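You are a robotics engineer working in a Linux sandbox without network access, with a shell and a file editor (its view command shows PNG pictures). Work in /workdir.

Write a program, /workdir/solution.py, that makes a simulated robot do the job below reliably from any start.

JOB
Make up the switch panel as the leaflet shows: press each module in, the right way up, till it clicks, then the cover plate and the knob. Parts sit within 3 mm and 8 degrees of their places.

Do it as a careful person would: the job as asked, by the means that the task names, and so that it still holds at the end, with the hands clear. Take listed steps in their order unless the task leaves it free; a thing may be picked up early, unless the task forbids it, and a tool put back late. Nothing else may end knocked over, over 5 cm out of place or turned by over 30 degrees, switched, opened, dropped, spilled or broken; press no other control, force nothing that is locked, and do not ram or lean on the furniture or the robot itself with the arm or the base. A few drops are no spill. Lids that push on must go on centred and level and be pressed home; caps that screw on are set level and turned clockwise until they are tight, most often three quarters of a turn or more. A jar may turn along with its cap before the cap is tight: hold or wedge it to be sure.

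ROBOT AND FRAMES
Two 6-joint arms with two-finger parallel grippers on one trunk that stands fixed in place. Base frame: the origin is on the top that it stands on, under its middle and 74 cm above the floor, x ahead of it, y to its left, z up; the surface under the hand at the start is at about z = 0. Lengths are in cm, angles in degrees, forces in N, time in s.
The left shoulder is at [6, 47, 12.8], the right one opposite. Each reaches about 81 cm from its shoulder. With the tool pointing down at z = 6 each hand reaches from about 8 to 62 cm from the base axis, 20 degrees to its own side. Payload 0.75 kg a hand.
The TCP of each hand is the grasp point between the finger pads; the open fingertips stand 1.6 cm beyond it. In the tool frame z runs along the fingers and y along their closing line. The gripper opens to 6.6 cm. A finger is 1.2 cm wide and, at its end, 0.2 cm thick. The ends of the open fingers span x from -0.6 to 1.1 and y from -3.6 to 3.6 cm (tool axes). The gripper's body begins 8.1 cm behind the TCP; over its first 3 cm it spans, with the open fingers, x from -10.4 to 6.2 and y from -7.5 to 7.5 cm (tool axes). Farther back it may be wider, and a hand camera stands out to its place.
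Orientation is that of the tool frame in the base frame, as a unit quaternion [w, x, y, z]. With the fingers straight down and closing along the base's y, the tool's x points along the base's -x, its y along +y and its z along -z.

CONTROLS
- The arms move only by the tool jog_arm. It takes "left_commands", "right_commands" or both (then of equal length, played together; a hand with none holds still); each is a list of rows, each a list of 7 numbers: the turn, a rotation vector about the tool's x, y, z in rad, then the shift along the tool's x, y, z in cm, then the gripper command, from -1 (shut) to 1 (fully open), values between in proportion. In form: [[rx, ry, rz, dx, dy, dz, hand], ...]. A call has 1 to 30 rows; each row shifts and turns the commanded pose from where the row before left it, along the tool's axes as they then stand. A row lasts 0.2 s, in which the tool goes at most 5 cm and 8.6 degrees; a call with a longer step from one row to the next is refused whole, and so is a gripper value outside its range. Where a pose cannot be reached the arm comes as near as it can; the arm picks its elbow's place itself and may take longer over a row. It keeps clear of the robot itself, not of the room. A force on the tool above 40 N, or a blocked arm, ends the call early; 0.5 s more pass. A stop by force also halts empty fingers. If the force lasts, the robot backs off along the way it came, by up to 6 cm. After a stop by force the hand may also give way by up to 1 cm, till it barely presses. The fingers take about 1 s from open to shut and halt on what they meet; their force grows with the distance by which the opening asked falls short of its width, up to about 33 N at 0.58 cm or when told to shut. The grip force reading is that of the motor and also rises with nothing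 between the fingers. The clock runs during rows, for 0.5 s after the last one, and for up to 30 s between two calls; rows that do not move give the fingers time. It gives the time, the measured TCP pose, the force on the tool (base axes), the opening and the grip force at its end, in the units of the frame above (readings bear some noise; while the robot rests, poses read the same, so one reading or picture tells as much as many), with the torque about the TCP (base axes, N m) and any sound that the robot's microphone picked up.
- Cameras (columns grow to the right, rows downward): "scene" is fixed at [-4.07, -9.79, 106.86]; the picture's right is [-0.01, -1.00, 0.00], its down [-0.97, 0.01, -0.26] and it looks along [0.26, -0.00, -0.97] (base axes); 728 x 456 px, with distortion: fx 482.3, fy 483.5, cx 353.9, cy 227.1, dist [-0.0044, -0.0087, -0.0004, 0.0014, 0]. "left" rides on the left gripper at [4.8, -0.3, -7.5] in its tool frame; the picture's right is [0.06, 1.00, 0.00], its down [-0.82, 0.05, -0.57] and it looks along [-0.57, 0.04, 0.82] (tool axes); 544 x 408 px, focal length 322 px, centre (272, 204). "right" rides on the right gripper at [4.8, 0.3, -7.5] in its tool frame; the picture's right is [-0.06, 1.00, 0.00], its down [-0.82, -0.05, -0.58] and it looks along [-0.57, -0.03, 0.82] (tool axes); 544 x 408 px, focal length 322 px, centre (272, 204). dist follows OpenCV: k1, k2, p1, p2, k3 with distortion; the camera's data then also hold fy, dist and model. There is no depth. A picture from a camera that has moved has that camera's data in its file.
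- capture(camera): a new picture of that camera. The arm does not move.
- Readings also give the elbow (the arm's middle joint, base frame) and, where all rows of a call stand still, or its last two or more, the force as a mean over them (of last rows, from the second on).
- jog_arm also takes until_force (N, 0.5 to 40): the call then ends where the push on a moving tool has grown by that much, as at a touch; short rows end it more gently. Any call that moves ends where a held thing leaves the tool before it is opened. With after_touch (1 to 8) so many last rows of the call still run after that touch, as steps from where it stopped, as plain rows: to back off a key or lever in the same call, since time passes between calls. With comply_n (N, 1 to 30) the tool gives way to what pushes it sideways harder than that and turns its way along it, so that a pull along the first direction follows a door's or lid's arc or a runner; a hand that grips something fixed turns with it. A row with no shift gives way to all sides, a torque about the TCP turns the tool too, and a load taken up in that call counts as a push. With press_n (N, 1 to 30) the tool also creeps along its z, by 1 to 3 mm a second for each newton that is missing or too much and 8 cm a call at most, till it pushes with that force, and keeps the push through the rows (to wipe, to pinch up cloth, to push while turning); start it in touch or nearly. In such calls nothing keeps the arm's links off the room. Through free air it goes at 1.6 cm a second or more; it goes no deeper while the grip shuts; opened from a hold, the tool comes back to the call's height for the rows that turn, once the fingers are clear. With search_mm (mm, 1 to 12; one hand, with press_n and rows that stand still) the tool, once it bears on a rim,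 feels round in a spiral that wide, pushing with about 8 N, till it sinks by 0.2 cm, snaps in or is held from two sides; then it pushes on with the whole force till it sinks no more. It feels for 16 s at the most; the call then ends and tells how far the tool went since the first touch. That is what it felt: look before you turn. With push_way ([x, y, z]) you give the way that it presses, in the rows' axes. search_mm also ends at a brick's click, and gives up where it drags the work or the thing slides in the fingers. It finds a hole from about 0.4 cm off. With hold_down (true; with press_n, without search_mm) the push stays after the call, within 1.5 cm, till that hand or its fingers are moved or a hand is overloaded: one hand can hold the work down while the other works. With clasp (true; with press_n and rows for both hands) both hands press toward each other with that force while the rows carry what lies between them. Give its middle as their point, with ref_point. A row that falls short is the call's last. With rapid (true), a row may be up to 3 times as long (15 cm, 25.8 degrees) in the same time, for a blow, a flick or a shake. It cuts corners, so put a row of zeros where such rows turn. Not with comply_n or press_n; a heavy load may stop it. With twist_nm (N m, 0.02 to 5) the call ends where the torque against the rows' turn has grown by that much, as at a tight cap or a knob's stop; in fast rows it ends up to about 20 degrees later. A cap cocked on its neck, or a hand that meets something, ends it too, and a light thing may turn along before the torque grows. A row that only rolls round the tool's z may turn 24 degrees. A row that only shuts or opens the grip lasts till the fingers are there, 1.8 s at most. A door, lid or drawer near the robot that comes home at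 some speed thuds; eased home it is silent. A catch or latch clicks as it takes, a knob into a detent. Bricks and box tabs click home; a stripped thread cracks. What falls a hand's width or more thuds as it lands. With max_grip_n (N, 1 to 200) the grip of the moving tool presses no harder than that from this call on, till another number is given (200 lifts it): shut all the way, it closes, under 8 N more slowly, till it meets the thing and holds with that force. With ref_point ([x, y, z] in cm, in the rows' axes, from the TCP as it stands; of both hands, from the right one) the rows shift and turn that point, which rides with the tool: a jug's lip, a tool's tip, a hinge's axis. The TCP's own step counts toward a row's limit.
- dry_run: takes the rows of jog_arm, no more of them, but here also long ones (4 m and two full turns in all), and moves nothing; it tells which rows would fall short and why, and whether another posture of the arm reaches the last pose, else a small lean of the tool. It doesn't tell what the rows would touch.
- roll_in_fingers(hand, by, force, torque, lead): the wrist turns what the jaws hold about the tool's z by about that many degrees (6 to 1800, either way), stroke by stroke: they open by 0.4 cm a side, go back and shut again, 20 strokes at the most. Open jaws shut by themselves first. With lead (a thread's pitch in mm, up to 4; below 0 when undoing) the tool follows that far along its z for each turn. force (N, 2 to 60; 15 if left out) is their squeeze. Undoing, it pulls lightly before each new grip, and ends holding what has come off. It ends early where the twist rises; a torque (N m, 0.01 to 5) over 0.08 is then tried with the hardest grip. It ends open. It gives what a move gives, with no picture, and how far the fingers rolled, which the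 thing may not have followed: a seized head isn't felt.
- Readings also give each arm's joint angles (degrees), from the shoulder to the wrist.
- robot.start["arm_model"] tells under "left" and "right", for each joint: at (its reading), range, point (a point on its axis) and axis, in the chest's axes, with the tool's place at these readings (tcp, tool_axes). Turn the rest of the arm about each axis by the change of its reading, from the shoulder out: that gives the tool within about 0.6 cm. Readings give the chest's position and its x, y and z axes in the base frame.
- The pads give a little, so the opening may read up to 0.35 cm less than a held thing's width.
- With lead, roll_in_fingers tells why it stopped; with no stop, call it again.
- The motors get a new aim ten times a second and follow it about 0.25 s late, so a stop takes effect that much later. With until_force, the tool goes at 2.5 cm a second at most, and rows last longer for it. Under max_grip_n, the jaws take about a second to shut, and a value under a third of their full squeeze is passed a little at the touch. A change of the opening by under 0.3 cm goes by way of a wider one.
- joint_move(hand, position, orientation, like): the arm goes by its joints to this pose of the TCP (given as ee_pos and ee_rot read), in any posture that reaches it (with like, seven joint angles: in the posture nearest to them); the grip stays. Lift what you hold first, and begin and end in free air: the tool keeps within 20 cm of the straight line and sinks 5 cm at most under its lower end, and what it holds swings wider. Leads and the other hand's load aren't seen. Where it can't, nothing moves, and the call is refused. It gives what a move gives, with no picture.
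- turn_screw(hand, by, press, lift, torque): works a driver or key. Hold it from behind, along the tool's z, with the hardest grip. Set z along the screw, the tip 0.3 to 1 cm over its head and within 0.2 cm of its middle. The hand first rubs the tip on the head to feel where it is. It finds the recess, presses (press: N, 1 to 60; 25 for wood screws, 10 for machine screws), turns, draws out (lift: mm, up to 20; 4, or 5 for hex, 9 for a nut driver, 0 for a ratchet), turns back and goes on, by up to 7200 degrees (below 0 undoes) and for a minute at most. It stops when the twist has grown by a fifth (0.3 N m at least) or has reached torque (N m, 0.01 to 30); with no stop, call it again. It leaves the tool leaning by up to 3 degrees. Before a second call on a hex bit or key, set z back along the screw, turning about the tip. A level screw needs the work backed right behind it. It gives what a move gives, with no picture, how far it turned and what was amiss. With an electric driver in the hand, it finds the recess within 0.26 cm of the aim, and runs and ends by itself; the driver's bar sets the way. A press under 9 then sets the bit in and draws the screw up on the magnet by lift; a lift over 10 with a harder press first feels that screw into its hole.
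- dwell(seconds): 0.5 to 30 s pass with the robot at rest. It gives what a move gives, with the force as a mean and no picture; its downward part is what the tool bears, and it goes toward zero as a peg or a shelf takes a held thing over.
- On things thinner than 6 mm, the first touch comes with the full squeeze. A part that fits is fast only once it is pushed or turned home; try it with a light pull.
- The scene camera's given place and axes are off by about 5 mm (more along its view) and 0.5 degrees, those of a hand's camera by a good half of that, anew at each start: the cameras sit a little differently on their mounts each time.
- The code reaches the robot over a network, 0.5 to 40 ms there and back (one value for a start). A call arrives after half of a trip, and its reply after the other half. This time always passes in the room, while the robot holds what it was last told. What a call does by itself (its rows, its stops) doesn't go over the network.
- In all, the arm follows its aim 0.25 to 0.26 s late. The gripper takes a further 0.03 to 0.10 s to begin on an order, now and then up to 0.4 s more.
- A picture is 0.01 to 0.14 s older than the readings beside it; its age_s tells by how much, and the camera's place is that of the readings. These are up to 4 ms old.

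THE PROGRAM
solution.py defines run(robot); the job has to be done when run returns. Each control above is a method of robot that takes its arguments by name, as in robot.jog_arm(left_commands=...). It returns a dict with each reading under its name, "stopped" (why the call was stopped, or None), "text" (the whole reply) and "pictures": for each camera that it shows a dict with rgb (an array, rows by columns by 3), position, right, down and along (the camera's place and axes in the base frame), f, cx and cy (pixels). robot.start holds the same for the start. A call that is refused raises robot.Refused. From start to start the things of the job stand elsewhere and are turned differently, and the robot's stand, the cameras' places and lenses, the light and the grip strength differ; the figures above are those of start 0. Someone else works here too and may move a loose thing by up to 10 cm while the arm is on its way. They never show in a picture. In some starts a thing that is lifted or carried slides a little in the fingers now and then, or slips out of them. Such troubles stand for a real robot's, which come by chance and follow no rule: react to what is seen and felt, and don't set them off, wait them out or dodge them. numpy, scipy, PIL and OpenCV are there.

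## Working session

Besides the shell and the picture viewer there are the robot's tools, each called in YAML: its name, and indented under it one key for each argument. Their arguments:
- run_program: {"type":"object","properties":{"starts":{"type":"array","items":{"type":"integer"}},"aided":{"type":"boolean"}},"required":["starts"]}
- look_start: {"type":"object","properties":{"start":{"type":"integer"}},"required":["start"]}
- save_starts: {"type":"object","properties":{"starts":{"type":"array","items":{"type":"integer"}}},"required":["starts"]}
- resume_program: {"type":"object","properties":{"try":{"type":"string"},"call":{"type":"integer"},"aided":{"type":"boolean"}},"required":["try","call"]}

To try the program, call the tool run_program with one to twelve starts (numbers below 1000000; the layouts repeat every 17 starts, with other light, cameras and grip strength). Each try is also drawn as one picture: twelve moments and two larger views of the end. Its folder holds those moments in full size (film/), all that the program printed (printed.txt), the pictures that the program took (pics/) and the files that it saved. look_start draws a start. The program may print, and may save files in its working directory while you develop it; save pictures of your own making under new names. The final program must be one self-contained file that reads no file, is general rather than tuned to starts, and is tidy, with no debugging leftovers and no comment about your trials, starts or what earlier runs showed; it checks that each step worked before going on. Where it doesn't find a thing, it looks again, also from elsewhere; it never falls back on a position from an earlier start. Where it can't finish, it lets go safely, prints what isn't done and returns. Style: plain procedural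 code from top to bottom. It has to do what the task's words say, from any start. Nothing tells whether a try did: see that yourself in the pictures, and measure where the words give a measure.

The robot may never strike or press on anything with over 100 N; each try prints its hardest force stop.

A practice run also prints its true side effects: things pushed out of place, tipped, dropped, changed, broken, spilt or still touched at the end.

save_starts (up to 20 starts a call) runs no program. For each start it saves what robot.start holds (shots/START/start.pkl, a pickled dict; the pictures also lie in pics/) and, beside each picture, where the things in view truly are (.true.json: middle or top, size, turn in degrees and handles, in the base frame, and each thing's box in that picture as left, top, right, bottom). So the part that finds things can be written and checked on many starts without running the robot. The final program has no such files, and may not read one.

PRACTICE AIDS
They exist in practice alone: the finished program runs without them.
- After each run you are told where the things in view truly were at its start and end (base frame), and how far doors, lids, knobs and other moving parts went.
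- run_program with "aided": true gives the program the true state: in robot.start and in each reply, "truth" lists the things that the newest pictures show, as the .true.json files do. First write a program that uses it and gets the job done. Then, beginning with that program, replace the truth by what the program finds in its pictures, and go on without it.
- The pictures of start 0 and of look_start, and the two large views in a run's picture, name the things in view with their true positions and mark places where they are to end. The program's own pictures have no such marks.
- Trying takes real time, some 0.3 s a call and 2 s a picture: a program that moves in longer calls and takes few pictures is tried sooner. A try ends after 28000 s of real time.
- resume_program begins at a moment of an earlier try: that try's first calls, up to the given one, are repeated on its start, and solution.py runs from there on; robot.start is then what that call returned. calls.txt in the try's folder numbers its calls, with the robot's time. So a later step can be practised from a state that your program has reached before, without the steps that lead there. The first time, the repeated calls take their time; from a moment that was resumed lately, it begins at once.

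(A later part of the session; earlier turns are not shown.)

```bash
cd /workdir && cat src/c_vision.py
```

```text
# ---------------------------------------------------------------- pictures


def given_place(picture):
    left, _, right = np.linalg.svd(np.stack([picture["right"], picture["down"], picture["along"]], 1))
    place = moved(*picture["position"])
    place[:3, :3] = left @ right
    return place


def pixels(view, points):
    """Where points given in the camera's frame show in its picture."""
    depth = np.maximum(points[..., 2], 0.3)
    x, y = points[..., 0] / depth, points[..., 1] / depth
    if "dist" in view:
        k1, k2, p1, p2, k3 = view["dist"]
        r = np.minimum(x * x + y * y, 2.0)
        gain = 1 + r * (k1 + r * (k2 + r * k3))
        x, y = x * gain + 2 * p1 * x * y + p2 * (r + 2 * x * x), y * gain + p1 * (r + 2 * y * y) + 2 * p2 * x * y
    return np.stack([view["f"] * x + view["cx"] - 0.5, view.get("fy", view["f"]) * y + view["cy"] - 0.5], -1)


def world_pixels(view, points):
    return pixels(view, carry(inverse(view["place"]), points))


def sample(image, at):
    return cv2.remap(image, at[..., 0].astype(np.float32), at[..., 1].astype(np.float32), cv2.INTER_LINEAR)


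def fill_hull(image, at, value):
    hull = cv2.convexHull(np.clip(at, -4000, 4000).astype(np.float32))
    cv2.fillConvexPoly(image, np.round(hull * 8).astype(np.int32), value, cv2.LINE_8, 3)


def soft_step(value, width):
    return 0.5 + 0.5 * np.tanh(value / (2 * width))


def make_view(picture, place):
    """A picture with its camera's place and, for each pixel, its likeness to table, light, dark and warm."""
    view = {key: picture[key] for key in ("f", "fy", "cx", "cy", "dist") if key in picture}
    rgb = np.asarray(picture["rgb"], np.float32)
    smooth = cv2.GaussianBlur(rgb, (0, 0), 0.9) + 4
    teal = np.log((smooth[..., 1] + smooth[..., 2]) / (2 * smooth[..., 0]))
    light = np.log(smooth[..., 1])
    lit = smooth[..., 1] > 45
    table = lit & (abs(teal - np.percentile(teal[lit], 95)) < 0.1)
    teal -= np.median(teal[table])
    light -= np.median(light[table])
    is_table, is_warm, is_light = soft_step(teal + 0.14, 0.025), soft_step(-teal - 0.55, 0.05), soft_step(light + 0.12, 0.07)
    neutral = (1 - is_table) * (1 - is_warm)
    view.update(place=place, rgb=rgb, free=np.ones(rgb.shape[:2], np.float32),
                smooth=cv2.GaussianBlur(rgb, (0, 0), 0.7),
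                classes=np.dstack([is_table, neutral * is_light, neutral * (1 - is_light), is_warm]).astype(np.float32))
    return view


def blocked(view, hulls, margin=3):
    """The view's map of usable pixels, less the given convex bodies of the world."""
    free = np.ones_like(view["free"])
    for points in hulls:
        local = carry(inverse(view["place"]), points)
        ahead, behind = local[local[:, 2] > 2, None], local[None, local[:, 2] <= 2]
        cuts = ahead + (behind - ahead) * (ahead[..., 2:] - 2) / (ahead[..., 2:] - behind[..., 2:])
        if len(ahead):
            fill_hull(free, pixels(view, np.vstack([ahead[:, 0], cuts.reshape(-1, 3)])), 0)
    return cv2.erode(free, np.ones((2 * margin + 1, 2 * margin + 1))) * view["free"]


def layers(solids, local):
    """Solids from the farthest to the nearest, for a part posed in the camera's frame."""
    above = inverse(local)[2, 3] > max(points[:, 2].max() for points, _ in solids[:2])
    return solids if above else solids[::-1]


def inside(polygon, at):
    sides = np.roll(polygon, -1, 0) - polygon
    offsets = at[:, None] - polygon[None]
    return (sides[:, 0] * offsets[..., 1] - sides[:, 1] * offsets[..., 0] >= 0).all(1)


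def outline(view, solids, local, free):
    """Points on a part's visible outlines and their normals in the picture, which point to the lighter side.

    Also tells for each point how much an edge counts that gets darker that way instead.
    """
    drawn = []
    for points, paint in layers(solids, local):
        at = pixels(view, carry(local, points))
        order = cv2.convexHull(at.astype(np.float32), returnPoints=False).ravel()
        drawn.append((points[order], at[order], paint))
    corners, owners = np.vstack([d[0] for d in drawn]), np.repeat(range(len(drawn)), [len(d[0]) for d in drawn])
    sides = np.vstack([np.roll(d[0], -1, 0) - d[0] for d in drawn])
    spans = np.vstack([np.roll(d[1], -1, 0) - d[1] for d in drawn])
    lengths = np.linalg.norm(spans, axis=1)
    counts = np.clip(lengths / np.clip(lengths.sum() / 150, 2, 6), 1, 60).astype(int) * (lengths >= 1)
    side = np.repeat(range(len(counts)), counts)
    shares = (np.arange(len(side)) - np.repeat(np.cumsum(counts) - counts, counts) + 0.5) / counts[side]
    points, owners = corners[side] + shares[:, None] * sides[side], owners[side]
    normals = spans[side, ::-1] * (1, -1) / lengths[side, None]
    in_camera = carry(local, points)
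    at = pixels(view, in_camera)
    shades = np.array([SHADE[paint] for _, _, paint in drawn] + [SHADE[None]])
    within, beyond = np.full(len(at), -1), np.full(len(at), -1)
    for index, (_, polygon, _) in enumerate(drawn):
        if len(polygon) > 2:
            within[inside(polygon, at - 0.3 * normals)] = index
            beyond[inside(polygon, at + 0.6 * normals)] = index
    step = shades[beyond] - shades[owners]
    keep = (within <= owners) & (step != 0) & (in_camera[:, 2] > 1)
    if len(at):
        keep &= sample(free, at[None])[0] > 0.99
    doubt = np.where(beyond >= 0, 0, np.where(abs(step) < 0.1, 1, 0.5))
    return points[keep], normals[keep] * np.sign(step[keep, None]), doubt[keep]


def nearest_edges(view, at, normals, doubt, reach):
    """Offset along each normal to the best edge nearby, and whether there is one."""
    steps = np.arange(-reach - 1.5, reach + 1.6, 0.5)
    across = np.stack([-normals[:, 1], normals[:, 0]], 1)
    line = at[:, None] + steps[None, :, None] * normals[:, None]
    profile = sum(sample(view["smooth"], line + side * across[:, None]) for side in (-1.5, 0, 1.5)) / 3
    rise = np.linalg.norm(profile[:, 2:] ** 2 - profile[:, :-2] ** 2, axis=2)
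    change = np.log((profile[:, 2:] + 20) / (profile[:, :-2] + 20))
    contrast = np.sqrt(np.mean(change ** 2, 2))
    trust = np.where(change.sum(2) > 0, 1, doubt[:, None])
    steps = steps[1:-1]
    peaks = (rise[:, 1:-1] >= rise[:, :-2]) & (rise[:, 1:-1] >= rise[:, 2:])
    merit = peaks * np.sqrt(np.minimum(contrast, 0.25) * trust)[:, 1:-1] * np.exp(-0.5 * (steps[1:-1] / reach) ** 2)
    rows, best = np.arange(len(at)), merit.argmax(1) + 1
    before, peak, after = rise[rows, best - 1], rise[rows, best], rise[rows, best + 1]
    offsets = steps[best] + 0.25 * np.clip((before - after) / np.minimum(before - 2 * peak + after, -1e-6), -1, 1)
    return offsets, (merit.max(1) > 0) & (contrast[rows, best] > 0.028)


def best_shift(view, solids, starts, free, reach):
    """Of the given poses, each slid about in the picture by up to reach pixels, the one that lies best on edges."""
    smooth = cv2.GaussianBlur(np.log(view["smooth"][..., :2].mean(2) + 20), (0, 0), 1.6)
    slope = np.dstack([cv2.Sobel(smooth, cv2.CV_32F, 1, 0), cv2.Sobel(smooth, cv2.CV_32F, 0, 1)]) / 8
    slope *= (free / (np.linalg.norm(slope, axis=2) + 0.015))[..., None]
    half = reach // 2
    slope = np.pad(slope[::2, ::2], ((half + 1, half + 1), (half + 1, half + 1), (0, 0)))
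    best_score, best = -np.inf, starts[0]
    for start in starts:
        local = inverse(view["place"]) @ start
        points, normals, doubt = outline(view, solids, local, np.ones_like(free))
        score = np.zeros((2 * half + 1, 2 * half + 1))
        for (u, v), normal, weight in zip(np.round(pixels(view, carry(local, points)) / 2).astype(int) + 1, normals, doubt):
            rise = slope[v:v + 2 * half + 1, u:u + 2 * half + 1] @ normal
            score += np.maximum(rise, -weight * rise)
        score /= np.sqrt(len(points) + 1)
        if score.max() > best_score:
            v, u = np.unravel_index(score.argmax(), score.shape)
            turn = np.degrees(np.array([(half - v) * 1.86, (u - half) * 1.8, 0]) / view["f"])
            best_score, best = score.max(), view["place"] @ pose(turn) @ local
    return best


def fit_edges(view, solids, expected, pivot, slack, free, start=None, reaches=(6, 4, 3, 2, 2)):
    """Pose of a part that lays its outlines on the picture's edges, and the share of outline that found an edge.

    The part may turn and shift from its expected pose by about slack, along the axes of the pose pivot.
    """
    to_camera, on_pivot = inverse(view["place"]) @ pivot, inverse(pivot) @ expected
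    values = np.zeros(6) if start is None else six(inverse(pivot) @ start @ inverse(on_pivot))
    prior, share = np.diag(1 / np.asarray(slack, float) ** 2), 0.0

    def local(v):
        return to_camera @ pose(v[:3], v[3:]) @ on_pivot

    for reach in reaches:
        points, normals, doubt = outline(view, solids, local(values), free)
        if len(points) < 12:
            return expected, 0.0
        at = pixels(view, carry(local(values), points))
        offsets, found = nearest_edges(view, at, normals, doubt, reach)
        targets = at + offsets[:, None] * normals
        slopes = np.stack([((pixels(view, carry(local(values + step), points)) - at) * normals).sum(1) * 1e3
                           for step in np.eye(6) * 1e-3], 1)
        for _ in range(4):
            miss = ((targets - pixels(view, carry(local(values), points))) * normals).sum(1)
            weights = found / (1 + (miss / (0.25 * reach)) ** 2) / (0.5 * reach) ** 2
            values = values + np.linalg.solve(slopes.T @ (slopes * weights[:, None]) + prior,
                                              slopes.T @ (weights * miss) - prior @ values)
        share = float(np.mean(found & (abs(miss) < 1.2)))
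    return view["place"] @ local(values), share


def close_up(view, centre, scale, size):
    """A made-up camera at the view's place that looks straight at a point, with the map of its pixels."""
    eye = view["place"][:3, 3]
    along = (centre - eye) / norm(centre - eye)
    right = np.cross(view["place"][:3, 1], along)
    right /= norm(right)
    place = moved(*eye)
    place[:3, :3] = np.stack([right, np.cross(along, right), along], 1)
    camera = {"place": place, "f": scale * norm(centre - eye), "cx": size / 2, "cy": size / 2}
    u, v = np.meshgrid(*2 * [(np.arange(size) + 0.5 - size / 2) / camera["f"]])
    return camera, world_pixels(view, carry(place, 50 * np.dstack([u, v, np.ones_like(u)])))


def paint_part(camera, solids, place, image, colours):
    local = inverse(camera["place"]) @ place
    for points, paint in layers(solids, local):
        fill_hull(image, pixels(camera, carry(local, points)), colours[paint])
    return image


# ---------------------------------------------------------------- finding the loose parts

MATCH = {"white": (-1, 1, -0.4, 0.8), "dark": (-0.5, -0.8, 0.8, -0.8), "knob": (-1, 1, 0.4, -1)}
HALO = (0, -1, -0.35, -0.3)
MODULE_LYING = (turned(y=87), turned(y=-87), turned(x=77), turned(x=-77), turned(x=180))
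LYING = {"blank": MODULE_LYING, "socket": MODULE_LYING, "charger": MODULE_LYING, "knob": (turned(y=90), turned(y=180))}
FAMILY = {"blank": ("blank", "plain", "red", "amber"), "socket": WIDE, "charger": ("charger",), "knob": ("knob",)}


def shape_of(kind):
    return next(shape for shape, kinds in FAMILY.items() if kind in kinds)


def middle(kind):
    return np.array([0, 0, 0.8 if kind == "knob" else 1.7])


def resting(kind, attitude, x, y, floor=0.0):
    """Pose of a part in this attitude that rests on the floor with its middle over x, y."""
    place = attitude @ moved(*-middle(kind))
    lowest = min(carry(place, points)[:, 2].min() for points, _ in SOLIDS[kind][:2])
    return moved(x, y, floor - lowest) @ place


def match_shape(view, free, x, y, attitudes, floor=0.0):
    """The shape and pose, out of the given (shape, attitude) pairs, that explain most of the picture near x, y."""
    scale, size, slide = 6, 84, 13
    camera, lookup = close_up(view, np.array([x, y, floor + 1.7]), scale, size)
    seen = sample(free, lookup)
    classes = sample(view["classes"], lookup) * seen[..., None]
    best = None
    for shape, attitude in attitudes:
        place = resting(shape, attitude, x, y, floor)
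        weights = paint_part(camera, SOLIDS[shape][:2], place, np.zeros((size, size, 4), np.float32), MATCH)
        body = (weights[..., 0] < 0).astype(np.uint8)
        weights[cv2.dilate(body, np.ones((7, 7))) > cv2.dilate(body, np.ones((3, 3)))] = HALO
        inner = np.s_[slide:-slide, slide:-slide]
        scores = cv2.matchTemplate(classes, weights[inner], cv2.TM_CCORR)
        if best is None or scores.max() > best[0]:
            v, u = np.unravel_index(scores.argmax(), scores.shape)
            ideal = weights[inner].max(2)
            shown = float((ideal * seen[v:v + len(ideal), u:u + len(ideal)]).sum())
            best = (float(scores.max()), shape, place, u - slide, v - slide, shown, shown / float(ideal.sum()))
    score, shape, place, u, v, shown, share = best
    centre, eye = carry(place, middle(shape)), camera["place"][:3, 3]
    ray = centre - eye + camera["place"][:3, :3] @ (u / scale, v / scale, 0)
    shift = eye + ray * (centre[2] - eye[2]) / ray[2] - centre
    return {"kind": shape, "place": moved(*shift) @ place, "score": score / scale ** 2,
            "match": score / max(shown, 1.0), "shown": share}


def read_face(view, free, shape, place):
    """Kind of module and way up that best explain the marks on a face, and how clearly they do."""
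    scale, size = 16, 112
    centre = carry(place, (0, 0, FACE_HEIGHT))
    camera, lookup = close_up(view, centre, scale, size)
    pixel = scale * norm(centre - view["place"][:3, 3]) / view["f"]
    blur = np.hypot(1.0, 0.9 * pixel)
    seen = np.log(cv2.GaussianBlur(sample(view["rgb"], lookup), (0, 0), 1.0) + 8)
    border = 0.2 + 0.8 * pixel / scale
    face = np.zeros((size, size), np.float32)
    fill_hull(face, world_pixels(camera, carry(place, slab(half_width(shape) - border, 2.25 - border, FACE_HEIGHT + 0.1))), 1)
    v, u = np.nonzero(face * sample(free, lookup) > 0.99)
    if len(u) < 60:
        return shape, place, 0.0
    u0, v0 = (u - size / 2) / size, (v - size / 2) / size
    trend = np.linalg.qr(np.stack([np.ones(len(u)), u0, v0, u0 * u0, u0 * v0, v0 * v0], 1))[0]

    def detail(values):
        level = values.mean(1, keepdims=True)
        colour = values - level
        return np.c_[level - trend @ (trend.T @ level), colour - colour.mean(0)].ravel()

    seen = detail(seen[v, u])
    costs = []
    for kind, yaw in itertools.product(FAMILY[shape], (0, 90, 180, 270)):
        if yaw in (90, 270) and kind not in WIDE or yaw == 180 and kind in ("blank", "amber"):
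            continue
        drawn = np.full((size, size, 3), TINT[SOLIDS[kind][1][1]], np.float32)
        paint_part(camera, SOLIDS[kind][1:], place @ turned(z=yaw), drawn, TINT)
        drawn = detail(np.log(cv2.GaussianBlur(drawn, (0, 0), blur) + 0.04)[v, u])
        gain = np.clip(drawn @ seen / (drawn @ drawn + 1e-9), 0.55, 1.3)
        costs.append((float(np.sum((seen - gain * drawn) ** 2)), kind, yaw))
    costs.sort()
    return costs[0][1], place @ turned(z=costs[0][2]), costs[1][0] / costs[0][0] - 1


def refine_part(view, free, part, lying=False):
    centre = moved(*carry(part["place"], middle(part["kind"])))
    tilt = 8 if lying else 0.4
    place, share = fit_edges(view, SOLIDS[part["kind"]], part["place"], centre, (tilt, tilt, 10, 0.5, 0.5, 0.15), free,
                                reaches=view["reaches"])
    part.update(place=place, edges=share)


def examine(view, free, x, y):
    """The part near x, y, as it stands or lies, or None."""
    upright = [(shape, turned(z=yaw)) for shape, span in (("blank", 180), ("socket", 90), ("charger", 180), ("knob", 1))
               for yaw in range(0, span, 10)]
    part = match_shape(view, free, x, y, upright)
    if part["match"] < 0.3 or part["shown"] < 0.45:
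        return None
    part["range"] = norm(part["place"][:3, 3] - view["place"][:3, 3]) / view["f"]
    view["reaches"] = [max(2, r * min(1, 0.045 / part["range"])) for r in (8, 5, 3, 2)]
    refine_part(view, free, part)
    part["clear"] = 1.0
    if part["kind"] != "knob":
        shape = part["kind"]
        part["kind"], part["place"], part["clear"] = read_face(view, free, shape, part["place"])
        refine_part(view, free, part)
    return part if part["edges"] > 0.52 else None


def table_grid(step, z):
    x, y = np.meshgrid(np.arange(-10, 64, step), np.arange(-64, 64, step))
    return np.dstack([x, y, np.full(x.shape, z)])


def find_parts(view, free):
    """All loose parts that a picture shows."""
    grid = table_grid(0.25, 2.2)
    local = carry(inverse(view["place"]), grid)
    stuff = sample((view["classes"][..., 1:] * (1, 0.7, 1)).sum(2).astype(np.float32) * free, pixels(view, local))
    stuff *= (local[..., 2] > 1) & (np.linalg.norm(local, axis=2) < 0.35 * view["f"] if "dist" in view else np.linalg.norm(local, axis=2) < 48)
    heap = cv2.GaussianBlur(stuff, (0, 0), 4)
    peaks = (heap == cv2.dilate(heap, np.ones((17, 17)))) & (heap > 0.2) & (cv2.blur(stuff, (41, 41)) < 0.6)
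    parts = [examine(view, free, x, y) for x, y, _ in grid[peaks]]
    kept = []
    for part in sorted(filter(None, parts), key=lambda p: -p["score"]):
        if all(norm((part["place"] - other["place"])[:2, 3]) > 2.5 for other in kept):
            kept.append(part)
    return kept


# ---------------------------------------------------------------- finding the frame, the cover plate and the leaflet


def match_plate(view, free, z, weigh):
    """Place on a level plane where a plate's template, turned to face the robot roughly, matches best."""
    step = 0.4
    grid = table_grid(step, z)
    classes = sample(view["classes"] * free[..., None], world_pixels(view, grid))
    x, y = np.meshgrid(*2 * [np.arange(-38, 39) * step])
    best = (-np.inf, None)
    for yaw in range(-141, -38, 3):
        local = carry(turned(z=-yaw), np.dstack([x, y, 0 * x]))
        weights = weigh(abs(local[..., 0]), abs(local[..., 1])).astype(np.float32)
        scores = cv2.matchTemplate(classes, weights, cv2.TM_CCORR) / weights.max(2).sum()
        if scores.max() > best[0]:
            row, column = np.unravel_index(scores.argmax(), scores.shape)
            best = (float(scores.max()), moved(*grid[row + 38, column + 38]) @ turned(z=yaw))
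    return best


def frame_weights(x, y):
    top = (x < FRAME_HALF[0]) & (y < FRAME_HALF[1])
    slots = (x < 9) & (abs(y - ROW_Y) < 1.9)
    around = ~top & (x < FRAME_HALF[0] + 2) & (y < FRAME_HALF[1] + 2)
    return (np.multiply.outer(top & ~slots, (-1, 1, 0, -1)) + np.multiply.outer(slots, (-1.5, 0.3, 0.6, -1))
            + np.multiply.outer(around, (0.5, -1, -0.3, 1)))


def cover_weights(x, y):
    whole = (x < 10.4) & (y < 7.8)
    windows = (x < 9.05) & (abs(y - ROW_Y) < 2.3)
    around = ~whole & (x < 11.6) & (y < 9)
    return np.multiply.outer(whole & ~windows, (-1, 1, -1, -1)) + np.multiply.outer(windows | around, (0.5, -1, 0, 0.5))


def find_leaflet(view, free, frame):
    """Pose of the middle of the leaflet's front foot."""
    face = [(x, 0.364 * z, z) for x in np.arange(-20.25, 21, 1.5) for z in (0.8, 3)]
    face += [(x, 0.364 * z, z) for x in (-20.2, 20.2) for z in np.arange(1, 12.0)]
    around = [(x, -1.0, 0) for x in np.arange(-20.25, 21, 1.5)]
    around += [(x, 0.364 * z, z) for x in (-21.8, 21.8) for z in np.arange(1, 8.0)]
    offsets = np.stack(np.meshgrid(np.arange(-16, 16, 0.6), np.arange(-25, 25, 0.6), [0.0]), -1).reshape(-1, 1, 3)
    offsets = offsets + (frame[0, 3] + 24, frame[1, 3], 0)
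    light = (view["classes"][..., 1] - view["classes"][..., 0]) * free
    best = (-np.inf, None)
    for yaw in range(-120, -59, 2):
        values = sample(light, world_pixels(view, offsets + carry(turned(z=yaw), face + around)))
        scores = (values[:, :len(face)].mean(1) - values[:, len(face):].mean(1)) / 2
        if scores.max() > best[0]:
            best = (float(scores.max()), moved(*offsets[scores.argmax(), 0]) @ turned(z=yaw))
    return best
```

```bash
cd /workdir && cat src/d_arm.py src/e_room.py
```

```text
# ---------------------------------------------------------------- the arms

JOINT_LOW = np.array([-100, -95, 30, -110, 12, -163])
JOINT_HIGH = np.array([150, 66, 166, 110, 120, 163])
FRICTION = np.array([0.33, 0.7, 0.5, 0.2, 0.22, 0.45])
SHAKE = np.array([0.6, 1.3, 1.1, 0.5, 0.55, 0.8])
SCATTER = np.array([0.1, 0.15, 0.15, 0.09, 0.15, 0.12])
FULL_OPENING = 6.6
TIP = np.array([0.28, 0, 1.6])


def shoulder(arm):
    return np.array([6, -47 * arm["side"], 12.8])


def links(arm, q):
    """Poses of the upper arm, the forearm and the tool at these joint angles."""
    side = arm["side"]
    upper = pose((0, 0, side * q[0]), shoulder(arm)) @ turned(y=q[1])
    fore = upper @ pose((0, q[2], 0), (6, 0, 30))
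    wrist = fore @ pose((0, 0, side * q[3]), (0, 0, 30)) @ turned(y=q[4])
    return upper, fore, wrist @ pose((0, 0, side * q[5]), (0, 0, 20))


def angles(arm, tool):
    """Joint angles, elbow up, that bring the tool to a pose (or each of many), or as near as the arm is long."""
    side, upper, offset = arm["side"], np.hypot(6, 30), np.arctan2(6, 30)
    x, y, z = np.moveaxis(tool[..., :3, 3] - 20 * tool[..., :3, 2] - shoulder(arm), -1, 0)
    bend = np.arccos(np.clip((x * x + y * y + z * z - upper ** 2 - 30 ** 2) / (60 * upper), -1, 1))
    lift = np.arctan2(np.hypot(x, y), z) - np.arctan2(30 * np.sin(bend), upper + 30 * np.cos(bend))
    swing, pitch = np.arctan2(y, x), lift + bend
    east, north, up = np.moveaxis(tool[..., :3, :3], (-2, -1), (0, 1))
    outward, across = np.cos(swing) * east + np.sin(swing) * north, np.cos(swing) * north - np.sin(swing) * east
    under, along = np.cos(pitch) * outward - np.sin(pitch) * up, np.sin(pitch) * outward + np.cos(pitch) * up
    return np.degrees(np.stack([side * swing, lift - offset, bend + offset, side * np.arctan2(across[2], under[2]),
                                np.arccos(np.clip(along[2], -1, 1)), side * np.arctan2(along[1], -along[0])], -1))


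def in_range(q, margin):
    return np.all((q >= JOINT_LOW + margin) & (q <= JOINT_HIGH - margin), axis=-1)


def make_arm(robot, hand):
    """q holds the joint readings, aim their commands, errors the offsets of the joints and of the camera."""
    arm = {"robot": robot, "hand": hand, "side": 1 if hand == "right" else -1, "errors": np.zeros(12), "sightings": [],
           "q": np.array(robot.start["arm_model"][hand]["at"])[[0, 1, 3, 4, 5, 6]], "learned": np.zeros((2, 6)),
           "opening": FULL_OPENING, "width": robot.start[hand + "_width"], "held": None, "aim_known": False}
    arm["aim"] = arm["q"].copy()
    arm["mount"] = inverse(links(arm, arm["q"])[2]) @ given_place(robot.start["pictures"][hand])
    return arm


def true_tool(arm):
    return links(arm, arm["q"] + arm["errors"][:6])[2]


def true_camera(arm, q, errors):
    return links(arm, q + errors[:6])[2] @ arm["mount"] @ pose(errors[6:9], errors[9:])


def take_reading(arm, reply):
    w, x, y, z = reply[arm["hand"] + "_ee_rot"]
    tool = pose(Rotation.from_quat([x, y, z, w]).as_rotvec(degrees=True), reply[arm["hand"] + "_ee_pos"])
    arm.update(q=angles(arm, tool), width=reply[arm["hand"] + "_width"], reply=reply)


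def send(arm, aims, **options):
    """Command these joint angles one after the other. False if the robot stopped on the way."""
    rows, last = [], links(arm, arm["aim"])[2]
    for aim in aims:
        whole = six(inverse(last) @ links(arm, aim)[2])
        count = int(max(norm(whole[:3]) / 8.4, norm(whole[3:]) / 4.9)) + 1
        origin = last
        for share in np.arange(1, count + 1) / count:
            reached = origin @ pose(whole[:3] * share, whole[3:] * share)
            step, last = six(inverse(last) @ reached), reached
            rows.append([*np.radians(step[:3]).tolist(), *step[3:].tolist(), 2 * arm["opening"] / FULL_OPENING - 1])
    for first in range(0, len(rows), 30):
        take_reading(arm, arm["robot"].jog_arm(**{arm["hand"] + "_commands": rows[first:first + 30]}, **options))
        if arm["reply"]["stopped"]:
            arm.update(aim=arm["q"].copy(), aim_known=False)
            return False
    arm["aim"] = np.array(aims[-1])
    return True


def lead(arm, q, way):
    """How far a command has to lie beyond the angles q, against weight and friction, for joints that move this way."""
    upper, fore, tool = links(arm, q)
    centre = carry(tool, (0, 0, -15))
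    levers = [np.cross(link[:3, 1], centre - link[:3, 3])[2] for link in (upper, fore)]
    sag = np.array([0, levers[0] / 41, levers[1] / 60, 0, 0, 0])
    return sag + way * FRICTION + (arm["learned"] * [1 - way, 1 + way]).sum(0) / 2


def reset_aim(arm):
    """Tell the robot outright where to hold the hand, so that its command is known again."""
    aim = arm["q"] + lead(arm, arm["q"], np.zeros(6))
    tool = links(arm, aim)[2]
    x, y, z, w = Rotation.from_matrix(tool[:3, :3]).as_quat().tolist()
    take_reading(arm, arm["robot"].joint_move(hand=arm["hand"], position=tool[:3, 3].tolist(), orientation=[w, x, y, z],
                                              like=np.insert(aim, 2, 0).tolist()))
    arm.update(aim=aim, aim_known=True)


def follow(arm, path, learn=0.0, **options):
    """Lead the tool through these true poses, a row for each. False if the robot stopped on the way."""
    goal, way, aims = arm["q"], np.zeros(6), []
    for tool in path:
        step = angles(arm, tool) - arm["errors"][:6] - goal
        going = abs(step) > 0.05
        way, goal = np.where(going, np.sign(step), way), goal + step * going
        aims.append(goal + lead(arm, goal, way))
    if not send(arm, aims + aims[-1:], **options):
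        return False
    arm["learned"] += learn * np.clip(goal - arm["q"], -0.5, 0.5) * np.stack([way < 0, way > 0])
    return True


def eased(count):
    """Shares of a way for so many rows, slow at the start and slower at the end."""
    time = np.arange(1, count + 1) / count
    speed = np.minimum(np.minimum(time / 0.2, (1.05 - time) / 0.4), 1)
    return np.cumsum(speed) / speed.sum()


def straight(start, goal, speed):
    """Poses along a straight move, about speed cm apart."""
    whole = six(inverse(start) @ goal)
    count = int(1.4 * max(norm(whole[3:]) / speed, norm(whole[:3]) / 5)) + 2
    return [start @ pose(whole[:3] * share, whole[3:] * share) for share in eased(count)]


def glide(arm, goal, speed=1.5, learn=0.3):
    return follow(arm, straight(true_tool(arm), goal, speed), learn)


def swung(arm, tool, rise):
    """A pose after the shoulder alone has raised it."""
    q = angles(arm, tool)
    q[1] -= np.degrees(rise / norm((tool[:3, 3] - shoulder(arm))[:2]))
    return links(arm, q)[2]


def dip(arm, depth):
    """Lower the tool by the shoulder alone: the other joints stay put, so it strays least to the side."""
    tool = true_tool(arm)
    return follow(arm, [swung(arm, tool, -depth * share) for share in eased(int(3 * abs(depth)) + 3)])


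def settle(arm, goal, point, tolerance):
    """Bring a point of the tool to within a tolerance of where the goal pose puts it.

    Joints stick and slip, so only those that help most are moved, each with a fading shake about its new angle.
    """
    def misses(q):
        return gap(links(arm, q + arm["errors"][:6])[2] @ moved(*point), goal @ moved(*point)) / tolerance

    extra = np.zeros(6)
    for _ in range(8):
        q, miss = arm["q"], misses(arm["q"])
        if max(abs(miss)) < 1:
            break
        slopes = np.stack([(misses(q + step) - miss) * 10 for step in np.eye(6) * 0.1], 1)
        options = []
        for used in np.array(list(itertools.product((0, 1), repeat=6))[1:]):
            step = -np.linalg.pinv(slopes * used) @ miss * used
            options.append((norm(miss + slopes @ step) ** 2 + 0.2 * np.sum((slopes * used * SCATTER) ** 2), step))
        step = min(options, key=lambda option: option[0])[1]
        centre = q + step + lead(arm, q + step, np.zeros(6)) + extra
        if not send(arm, [centre + np.sign(step) * SHAKE * share for share in (1, -0.88, 0.76, -0.64, 0.52, -0.4, 0)]):
            return False
        short = np.clip(q + step - arm["q"], -0.6, 0.6) * (step != 0)
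        extra += 0.25 * short
        arm["learned"] += 0.15 * short
    return True


def set_opening(arm, opening):
    arm["opening"] = float(np.clip(opening, 0, FULL_OPENING))
    send(arm, [arm["aim"]])

# ---------------------------------------------------------------- keeping clear of things

CARRY_HEIGHT = 13.5
RISE = 3.5


def block(x, y, z):
    return np.array(list(itertools.product(x, y, z)), float)


def column(radius, low, high, x=0.0, y=0.0):
    return np.vstack([disc(radius, low, x, y, 12), disc(radius, high, x, y, 12)])


def fingers(width):
    """Both fingers as convex bodies in the tool's frame, as far back as the hand's camera sees them."""
    one = np.vstack([block((-0.2, 0.75), (0, 0.2), (1.6,)), block((-2.15, 2.7), (0.25, 2), (-5,)),
                     block((-2.15, 2.7), (0.25, 8), (-5.5,))]) + (0, width / 2, 0)
    return [one, one * (1, -1, 1)]


GRIPPER = [block((-4, 4), (-7.5, 7.5), (-14, -8.1)), block((-10.4, -4), (-4, 4), (-14, -8.1)),
           block((4, 6.8), (-2.6, 2.6), (-12, -6.6)), column(4.5, -24, -14)]
GRIPPER_SKIN = np.vstack([block(np.linspace(low[0], high[0], 4), np.linspace(low[1], high[1], 5), (low[2], high[2]))
                          for low, high in ((body.min(0), body.max(0)) for body in GRIPPER[:3])] + GRIPPER[3:])


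def part_hull(kind, place):
    return carry(place, np.vstack([points for points, _ in SOLIDS[kind]]))


def arm_hulls(arm):
    upper, fore, tool = links(arm, arm["q"] + arm["errors"][:6])
    hulls = [carry(upper, np.vstack([column(5, -5, 5), column(5, 25, 35, x=6)])), carry(fore, column(4.5, -4, 34))]
    return hulls + [carry(tool, body) for body in GRIPPER + fingers(arm["width"])]


def fixture_hulls(job):
    """The camera mast, the feet of the arms, the leaflet, the cover plate's rest, and the panel on its board."""
    hulls = [np.vstack([disc(2.5, 7), disc(2.5, 58, -17)]), column(5.2, 0, 5), column(3.4, 0, 11)]
    for y in (-47, 47):
        hulls += [column(10.2, 0, 1.6, 6, y), column(6.5, 0, 9, 6, y), column(4.5, 0, 17, 6, y),
                  block((-14.5, 6), (y - 5.5, y + 5.5), (0, 7))]
    hulls.append(carry(job["leaflet"], np.vstack([block((-21.5, 21.5), (-0.5, 19.8), (0,)),
                                                  block((-21.5, 21.5), (9, 10.3), (27,))])))
    hulls += [carry(rest, block((-8.5, 8.5), (-7.5, 7.5), (0, 1.3))) for rest in job["rests"]]
    hulls.append(carry(job["frame"], block((-12.5, 12.5), (-9.9, 9.9), (-FRAME_TOP, 1.5 - FRAME_TOP))))
    hulls.append(carry(job["frame"], block((-10.4, 10.4), (-7.8, 7.8), (-FRAME_TOP, 0.8 * job["cover_home"]))))
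    return hulls + [part_hull(slot["kind"], job["frame"] @ seat(slot)) for slot in job["slots"] if slot["home"]]


def obstacles(job, arm=None, but=None):
    """Faces of the convex bodies on the table, and where each body's faces begin; with an arm, the other arm too."""
    hulls = fixture_hulls(job) + [part_hull(part["kind"], part["place"]) for part in job["parts"] if part is not but]
    hulls += [hull for other in job["arms"] if arm and other is not arm for hull in arm_hulls(other)]
    faces = [np.unique(ConvexHull(hull).equations.round(4), axis=0) for hull in hulls]
    return np.vstack(faces), np.cumsum([0] + [len(f) for f in faces[:-1]])


def distances(bodies, points):
    faces, firsts = bodies
    return np.maximum.reduceat(points @ faces[:, :3].T + faces[:, 3], firsts, axis=1).min(1)


def finger_skin(width):
    back = np.array([0, 0.8, 1.6, 2.6, 4, 6, 8])
    return np.array([(TIP[0] + x * (0.5 + 0.29 * b), side * (width / 2 + y * (0.2 + 0.27 * b)), TIP[2] - b)
                     for b in back for x in (-1, 1) for y in (0, 1) for side in (-1, 1)])


def room_for(arm, bodies, tool, extra):
    """Least distance from any obstacle of the gripper, the forearm and some more points of the tool's frame."""
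    fore = links(arm, angles(arm, tool))[1]
    return min(distances(bodies, carry(tool, GRIPPER_SKIN)).min() - 0.7, distances(bodies, carry(tool, extra)).min(),
               distances(bodies, carry(fore, block((0,), (0,), range(0, 31, 5)))).min() - 5)


def raised(tool, height):
    return moved(z=max(0.0, height - tool[2, 3])) @ tool


def hover(tool):
    """Where a low pose (or each of many) is come at from: first straight up, then back along the fingers."""
    result = moved(z=RISE) @ tool
    back = np.maximum(0, CARRY_HEIGHT - result[..., 2:3, 3]) / np.maximum(-result[..., 2:3, 2], 0.3)
    result[..., :3, 3] -= back * result[..., :3, 2]
    return result


def rise(arm):
    """Take the tool up to carrying height. False if the robot stopped on the way."""
    tool = true_tool(arm)
    if tool[2, 3] > CARRY_HEIGHT - 1.5:
        return True
    corner = moved(z=RISE) @ tool
    return follow(arm, straight(tool, corner, 1.5) + straight(corner, hover(tool), 2.5))


def sweep(arm, start, goal):
    """Poses along a move of the joints in step, kept from sinking on the way."""
    q0, q1 = angles(arm, start), angles(arm, goal)
    probes = [links(arm, q)[2] for q in np.linspace(q0, q1, 7)]
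    steps = np.array([gap(b, a) for a, b in zip(probes, probes[1:])])
    rows = 6 * max(np.linalg.norm(steps[:, 3:], axis=1).max() / 4.3, np.linalg.norm(steps[:, :3], axis=1).max() / 7.8)
    return [raised(links(arm, q0 + s * (q1 - q0))[2], start[2, 3] + s * (goal[2, 3] - start[2, 3]))
            for s in eased(int(1.36 * rows) + 2)]


def drawn_in(arm, tool, radius, height):
    """The tool at the same swing and roll of the arm, but upright and at another distance and height."""
    q = angles(arm, tool)
    swing = pose((0, 0, arm["side"] * q[0]), shoulder(arm) * (1, 1, 0))
    return swing @ pose((0, 180, 0), (radius, 0, height)) @ turned(z=arm["side"] * q[5])


def travel(job, arm, goal):
    """Bring the tool to a pose at carrying height or above, round whatever is in the way."""
    if not rise(arm):
        return False
    if not arm["aim_known"]:
        reset_aim(arm)
    start, bodies = true_tool(arm), obstacles(job, arm)
    extra = finger_skin(arm["width"])
    if arm["held"]:
        extra = np.vstack([extra, part_hull(arm["held"]["kind"], arm["held"]["in_hand"])])
    wanted = min(2.5, room_for(arm, bodies, start, extra), room_for(arm, bodies, goal, extra)) - 0.5
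    best = (-np.inf, None)
    detours = [[drawn_in(arm, end, radius, height) for end in (start, goal)]
               for radius, height in ((36, 17), (30, 20), (24, 26))]
    for stops in [[]] + [detour[k] for detour in detours for k in (np.s_[:1], np.s_[1:], np.s_[:])]:
        legs = [sweep(arm, a, b) for a, b in zip([start] + stops, stops + [goal])]
        room = min(room_for(arm, bodies, tool, extra) for leg in legs for tool in leg)
        best = max(best, (room, legs), key=lambda option: option[0])
        if room > wanted:
            break
    return best[0] > min(wanted, 0.5) and all(follow(arm, leg) for leg in best[1])


def park(job, arm, swing=0):
    """Draw the hand back to its own side."""
    goal = pose((0, 0, arm["side"] * swing), shoulder(arm) * (1, 1, 0)) @ pose((0, 180, 0), (25, 0, 27))
    goal = goal @ turned(z=arm["side"] * np.clip(arm["q"][5], -60, 60))
    if norm((goal - true_tool(arm))[:3, 3]) > 4:
        travel(job, arm, goal)
```

```bash
cd /workdir && cat src/f_look.py src/g_plan.py
```

```text
# ---------------------------------------------------------------- looking


def look(arm):
    """A new picture from the hand's camera, with the fingers blanked out."""
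    picture = arm["robot"].capture(camera=arm["hand"])["pictures"][arm["hand"]]
    view = make_view(picture, true_camera(arm, arm["q"], arm["errors"]))
    margin = 4 if len(arm["sightings"]) > 3 else 14
    view["free"] = blocked(view, [carry(true_tool(arm), finger) for finger in fingers(arm["width"])], margin)
    return view


def panel_solids(job):
    """The frame with what is in it so far."""
    solids = SOLIDS["frame"][:1] + [hole for hole, slot in zip(SOLIDS["frame"][1:], job["slots"]) if not slot["home"]]
    if job["cover_home"]:
        solids = list(SOLIDS["cover"])
    return solids + [(carry(seat(slot), points), paint) for slot in job["slots"] if slot["home"]
                     for points, paint in SOLIDS[slot["kind"]][1:]]


def viewpoints(job, arm, count):
    """Tool poses that look at the frame and together tell most about the errors of the arm."""
    bodies, centre, options = obstacles(job, arm), job["frame"][:3, 3], []
    x, y, _ = centre - shoulder(arm)
    for distance, roll, (tilt, bearing) in itertools.product(
            (19, 27), range(-150, 151, 50), [(0, 0), (20, 0), (35, 0), (45, 0), (22, 90), (22, -90), (15, 180), (35, 45), (35, -45)]):
        tool = turned(z=np.degrees(np.arctan2(y, x)) + bearing) @ turned(y=180 - tilt) @ turned(z=bearing + roll)
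        ray = carry(tool, (-0.42, 0, 0.91))
        tool[:3, 3] = centre - distance * ray - carry(tool, arm["mount"][:3, 3])
        q = angles(arm, tool)
        if ray[2] < -0.55 and tool[2, 3] > CARRY_HEIGHT and in_range(q, 5) and room_for(arm, bodies, tool, finger_skin(6.6)) > 4:
            seen = inverse(true_camera(arm, q, np.zeros(12))) @ job["frame"]
            slopes = [gap(true_camera(arm, q, step) @ seen, job["frame"]) * 100 for step in np.eye(12) * 0.01]
            slopes = np.vstack([slopes, np.eye(6)[2:]]).T / SIGHTING_NOISE[:, None]
            options.append((tool, slopes.T @ slopes, q[5]))
    known, chosen = np.diag(np.r_[ERROR_SIZES, FRAME_DOUBT] ** -2.0), []
    while options and len(chosen) < count:
        chosen.append(options.pop(int(np.argmax([np.linalg.slogdet(known + told)[1] for _, told, _ in options]))))
        known = known + chosen[-1][1]
    return [tool for tool, _, _ in sorted(chosen, key=lambda option: option[2])]


ERROR_SIZES = np.array([0.7, 0.7, 0.7, 2, 2, 2, 0.3, 0.3, 0.3, 0.3, 0.3, 0.3])
FRAME_DOUBT = np.array([1.5, 1.5, 1.5, 0.05])
SIGHTING_NOISE = np.array([0.12, 0.12, 0.1, 0.04, 0.04, 0.04])


def solve_errors(job):
    """Errors of both arms, and the frame's pose, that agree best with all sightings of the frame."""
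    def frame(values):
        return moved(*values[25:]) @ job["frame_in_scene"] @ turned(z=values[24])

    def misses(values):
        result = [values / np.r_[ERROR_SIZES, ERROR_SIZES, FRAME_DOUBT]]
        for arm, errors in zip(job["arms"], (values[:12], values[12:24])):
            result += [gap(true_camera(arm, q, errors) @ seen, frame(values)) / SIGHTING_NOISE for q, seen in arm["sightings"]]
        return np.concatenate(result)

    found = least_squares(misses, np.r_[job["arms"][0]["errors"], job["arms"][1]["errors"], six(
        inverse(job["frame_in_scene"]) @ job["frame"])[2], gap(job["frame"], job["frame_in_scene"])[3:]],
        loss="soft_l1", f_scale=2, max_nfev=12).x
    job["arms"][0]["errors"], job["arms"][1]["errors"], job["frame"] = found[:12], found[12:24], frame(found)


def calibrate(job, arm):
    """Learn how far the joint readings and the camera's mount are off, by looking at the frame from several sides."""
    for tool in viewpoints(job, arm, 7):
        if not travel(job, arm, tool):
            continue
        view, frame, solids = look(arm), job["frame"], panel_solids(job)
        starts = [frame @ pose((0, 0, yaw), (0, 0, z)) for yaw in (-6, -3, 0, 3, 6) for z in (-1.5, 0, 1.5)]
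        start = best_shift(view, solids, starts, view["free"], 64 if len(arm["sightings"]) < 3 else 20)
        seen, share = fit_edges(view, solids, frame, frame, (9, 9, 9, 5, 5, 5), view["free"], start, (10, 8, 6, 4, 3, 2, 2))
        trace("sighting", arm["hand"], share, gap(seen, frame))
        if share > 0.6:
            arm["sightings"].append((arm["q"], inverse(view["place"]) @ seen))
            solve_errors(job)
    return len(arm["sightings"]) > 3


def place_of(part):
    return carry(part["place"], middle(part["kind"]))


def notice_parts(job, view, arm=None):
    """Bring the list of loose parts up to date with a picture."""
    hulls = fixture_hulls(job) + [hull for other in job["arms"] if other is not arm for hull in arm_hulls(other)]
    covers = [part for part in job["parts"] if part["kind"] == "cover"]
    free = blocked(view, hulls + [part_hull("cover", part["place"]) for part in covers], 2)
    found, kept = find_parts(view, free), covers
    for old in job["parts"]:
        if old["kind"] == "cover":
            continue
        same = [new for new in found if norm(place_of(new) - place_of(old)) < 2.5]
        if same and old["range"] < 0.7 * same[0]["range"] and norm(place_of(same[0]) - place_of(old)) < 1.2:
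            found = [new for new in found if new is not same[0]]
            kept.append(old)
        elif not same:
            around = carry(inverse(view["place"]), place_of(old) + disc(2.5, 0))
            plain_to_see = around[:, 2].min() > 3 and sample(free, pixels(view, around)[None]).min() > 0.99
            if not plain_to_see or norm(around.mean(0)) / view["f"] > 1.2 * max(old["range"], 0.08):
                kept.append(old)
    job["parts"] = kept + found


def look_from_above(job):
    """A new picture from the scene camera, with both arms drawn back."""
    picture = job["robot"].capture(camera="scene")["pictures"]["scene"]
    view = make_view(picture, moved(*gap(job["frame"], job["frame_in_scene"])[3:]) @ given_place(picture))
    view["free"] = blocked(view, [hull for arm in job["arms"] for hull in arm_hulls(arm)], 1)
    return view


def find_cover(job, view):
    score, place = match_plate(view, blocked(view, [carry(job["frame"], block((-10.4, 10.4), (-7.8, 7.8), (-FRAME_TOP, 1.3)))], 1), 2.4, cover_weights)
    place = place @ moved(z=-0.8)
    place, share = fit_edges(view, SOLIDS["cover"], place, place, (0.1, 0.1, 3, 1, 1, 0.05), view["free"], reaches=(4, 3, 2))
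    trace("cover", score, share, six(place))
    if score > 0.3 and share > 0.5:
        job["parts"] = [part for part in job["parts"] if part["kind"] != "cover"]
        job["parts"].append({"kind": "cover", "place": place, "range": 0.25, "clear": 1.0})
        job["rests"] = [moved(z=-place[2, 3]) @ place]


def see_panel(job, arm, view, near):
    """Where the panel shows in a picture, most exactly about the pose near; None if it doesn't."""
    held = [part_hull(arm["held"]["kind"], true_tool(arm) @ arm["held"]["in_hand"])] if arm["held"] else []
    if arm["held"] and arm["held"]["kind"] == "cover":
        held = [carry(true_tool(arm) @ arm["held"]["in_hand"], points) for points, _ in SOLIDS["cover"]]
    free, solids = blocked(view, held, 4), panel_solids(job)
    start = best_shift(view, solids, [job["frame"]], free, 12)
    frame, share = fit_edges(view, solids, job["frame"], near, (0.3, 0.3, 0.5, 0.3, 0.3, 0.2), free, start, (6, 4, 3, 2, 2))
    trace("panel", share, gap(frame @ inverse(job["frame"]) @ near, near))
    return frame if share > 0.4 else None


def see_held(arm, view):
    """Bring the pose of the held part in the fingers up to date. False if it doesn't show there."""
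    held, tool = arm["held"], true_tool(arm)
    solids, expected, pivot = SOLIDS[held["kind"]], tool @ held["in_hand"], tool @ moved(TIP[0], 0, 0.5)
    slack = (1.0, 6, 1.0, 0.4, 0.15, 0.4)
    place, share = fit_edges(view, solids, expected, pivot, slack, view["free"], reaches=(8, 6, 4, 3, 2, 2))
    if share < 0.6:
        starts = [pivot @ pose((0, pitch, 0), (0, 0, z)) @ inverse(pivot) @ expected
                  for pitch in range(-30, 31, 10) for z in (-0.3, 0.3, 0.9)]
        start = best_shift(view, solids, starts, view["free"], 30)
        other = fit_edges(view, solids, start, pivot, slack, view["free"], reaches=(8, 6, 4, 3, 2, 2))
        place, share = other if other[1] > share + 0.05 else (place, share)
    trace("held", share, six(inverse(pivot) @ place @ inverse(expected) @ pivot))
    held["in_hand"] = inverse(tool) @ place
    return share > 0.35


def vantage(job, spot):
    """An arm, and a pose of its tool, from which the hand's camera has a good view of a spot."""
    bodies, options = obstacles(job), []
    for arm, tilt, roll in itertools.product(job["arms"], (0, 20, 40), range(-135, 136, 45)):
        x, y, _ = spot - shoulder(arm)
        tool = turned(z=np.degrees(np.arctan2(y, x))) @ turned(y=180 - tilt) @ turned(z=roll)
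        ray = carry(tool, (-0.35, 0, 0.94))
        tool[:3, 3] = spot - 27 * ray - carry(tool, arm["mount"][:3, 3])
        if tool[2, 3] > CARRY_HEIGHT and in_range(angles(arm, tool), 5) and room_for(arm, bodies, tool, finger_skin(0)) > 2:
            options.append((ray[2] + np.hypot(x, y) / 100 + abs(roll) / 2000, arm, tool))
    return min(options, key=lambda option: option[0], default=(0, None, None))[1:]


def take_turn(job, arm):
    for other in job["arms"]:
        if other is not arm:
            park(job, other)


def search(job, kind):
    """Look for a part of this kind: from above, with the arms drawn aside in turn, then all over the table from near."""
    for swing in (0, 45, -45):
        for arm in job["arms"]:
            park(job, arm, swing)
        view = look_from_above(job)
        if not job["cover_home"]:
            find_cover(job, view)
        notice_parts(job, view)
        if any(part["kind"] == kind for part in job["parts"]):
            return True
    spots = [place_of(part) for part in job["parts"] if part["range"] > 0.12]
    spots += [np.array([x, y * (-1) ** row, 1.5]) for row, x in enumerate((2, 18, 34, 50)) for y in range(-48, 49, 16)]
    for spot in spots:
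        arm, tool = vantage(job, spot)
        if arm:
            take_turn(job, arm)
            arm["opening"] = 0.0
            if travel(job, arm, tool):
                notice_parts(job, look(arm), arm)
        if any(part["kind"] == kind for part in job["parts"]):
            return True
    return False

# ---------------------------------------------------------------- choosing a hand, a grip and a way

MOVE_COST = 5.0


def grip(level, yaw, lean, depth, width, cost=0.0):
    """A way to hold a part. The fingers close along its y, turned by yaw, and reach by depth past a level of it."""
    tool = moved(z=level) @ turned(z=yaw) @ turned(y=180 + lean) @ moved(*-TIP + (0, 0, depth))
    return {"tool": tool, "width": width, "cost": cost}


def grips(kind):
    if kind == "cover":
        return [grip(0.62, yaw, lean, 0.32, 2.7) for yaw in (0, 180) for lean in range(-24, 25, 8)]
    if kind == "knob":
        return [grip(0.8, yaw, lean, 0.5, 2.36) for yaw in range(0, 360, 30) for lean in range(-180, 180, 15)]
    found = []
    for yaw, cost in ((0, 0), (180, 0), (90, 1.5), (270, 1.5)):
        plate, body = (2 * half_width(kind) - 0.05, 2 * half_width(kind) - 0.25) if yaw % 180 else (4.5, 3.6)
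        found += [grip(2.62, yaw, lean, depth, plate, cost + 1.4 - depth)
                  for lean in range(-56, 57, 8) for depth in (1.4, 0.8, 0.4)]
        found += [grip(0.9, yaw, lean, 0.8, body, cost) for lean in range(124, 237, 8)]
    return found


def strain(arm, tools):
    """How awkward each pose is for the arm, with the way down to it; infinite where it can't be taken."""
    low, high = angles(arm, tools), angles(arm, hover(tools))
    tilt = np.degrees(np.arccos(np.clip(-tools[..., 2, 2], -1, 1)))
    corners = np.array([(-10.4, 0, -8.1, 1), (6.8, 0, -6.6, 1), (-0.2, 0, 1.6, 1), (0.75, 0, 1.6, 1)])
    over_table = np.all(tools[..., 2, :] @ corners.T > (0.8, 0.8, -0.05, -0.05), axis=-1)
    cost = ((tilt / 17) ** 2 + np.maximum(0, 55 - np.minimum(low, high)[..., 2]) / 10
            + np.maximum(0, abs(low[..., 5]) - 120) / 40 + np.maximum(0, 35 - low[..., 4]) / 10)
    usable = in_range(low, 3) & in_range(high, 3) & over_table & (tilt < 58) & (abs(tools[..., 2, 1]) < 0.2)
    return np.where(usable, cost, np.inf)


def crowding(job, arm, bodies, tool, opening):
    """How near to other things the hand comes there and on the way down; infinite if it touches."""
    skin = finger_skin(opening)
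    tips = min(distances(bodies, carry(at, skin)).min() for at in (tool, moved(z=RISE / 2) @ tool))
    room = min(room_for(arm, bodies, at, skin[skin[:, 2] < -3]) for at in (tool, moved(z=RISE) @ tool, hover(tool)))
    if min(tips, room) < 0.05:
        return np.inf
    failures = sum(norm(gap(tool, other)[3:]) < 2.5 and norm(gap(tool, other)[:3]) < 20 for other in job["failed"])
    return 8 * max(0, 0.4 - tips) + 2 * max(0, 1.5 - room) + 3 * failures


def free_places(bodies, kind, attitudes):
    """Poses on clear spots of the table, as near to both arms as may be."""
    spots = block(np.arange(4, 50, 2), np.arange(-36, 37, 2), (0,))
    room = distances(bodies, spots + (0, 0, 1))
    far = np.hypot(spots[:, 0] - 6, abs(spots[:, 1]) + 47) - 1.5 * np.minimum(room, 10)
    chosen = []
    for spot in spots[np.argsort(far)][room[np.argsort(far)] > 4.6]:
        if len(chosen) < 10 and all(norm(spot - other) > 6 for other in chosen):
            chosen.append(spot)
    rests = [resting(kind, turned(z=yaw) @ attitude, 0, 0) for yaw in range(0, 360, 30) for attitude in attitudes]
    return [moved(*spot) @ rest for spot in chosen for rest in rests]


def plan(job, part, goals, holder=None, by_stages=False):
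    """Cost, arm, grip and end of the first move in the cheapest chain that brings a part to one of the goals.

    By stages, the part may be put down on the way, to be taken by the other hand or in another grip.
    """
    kind, bodies = part["kind"], obstacles(job, but=part)
    attitudes = [np.eye(4)] + (list(LYING[shape_of(kind)][:-1]) if by_stages and part["place"][2, 2] < 0.9 else [])
    places = np.array(goals + (free_places(bodies, kind, attitudes) if by_stages else []) + [part["place"]])
    options = grips(kind)
    tools = places @ np.array([option["tool"] for option in options])[:, None]
    hands = [(arm, option) for arm in job["arms"] for option in options]
    costs = np.vstack([strain(arm, tools) for arm in job["arms"]]) + [[option["cost"] / 2] for _, option in hands]
    checked = set()
    if holder:
        hands.append((holder, {"tool": inverse(part["in_hand"]), "width": part["width"]}))
        costs[:, -1] = np.inf
        costs = np.vstack([costs, np.r_[strain(holder, places[:-1] @ hands[-1][1]["tool"]), 0]])
        checked.add((len(hands) - 1, len(places) - 1))
    leans = np.array([option["tool"][2, 2] for _, option in hands])
    costs[leans > -np.cos(np.radians(36)), :len(goals)] = np.inf
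    while True:
        left = np.where(np.arange(len(places)) < len(goals), 0, np.inf)
        for _ in range(4 if by_stages else 1):
            onward = costs[:, :-1] + left[:-1]
            totals = costs + onward.min(1)[:, None] + MOVE_COST
            left[len(goals):] = totals.min(0)[len(goals):]
        if left[-1] == np.inf:
            return np.inf, None, None, None
        chain, at = [], len(places) - 1
        while at >= len(goals):
            hand = int(totals[:, at].argmin())
            chain += [(hand, at), (hand, int(onward[hand].argmin()))]
            at = chain[-1][1]
        if checked.issuperset(chain):
            end = chain[1][1]
            return (left[-1], *hands[chain[0][0]], goals[end] if end < len(goals) else places[end])
        for hand, at in set(chain) - checked:
            arm, option = hands[hand]
            play = 0.6 if at < len(goals) or kind == "cover" else 1.4
            costs[hand, at] += crowding(job, arm, bodies, places[at] @ option["tool"], option["width"] + play)
        checked.update(chain)


def best_plan(job, parts, goals, holder=None):
    """The plan, and the part, that is cheapest of all."""
    plans = [(*plan(job, part, goals, holder), part) for part in parts]
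    if min(option[0] for option in plans) > 2 * MOVE_COST + 1 and parts[0]["kind"] != "cover":
        plans += [(*plan(job, part, goals, holder, True), part) for part in parts]
    return min(plans, key=lambda option: option[0])
```

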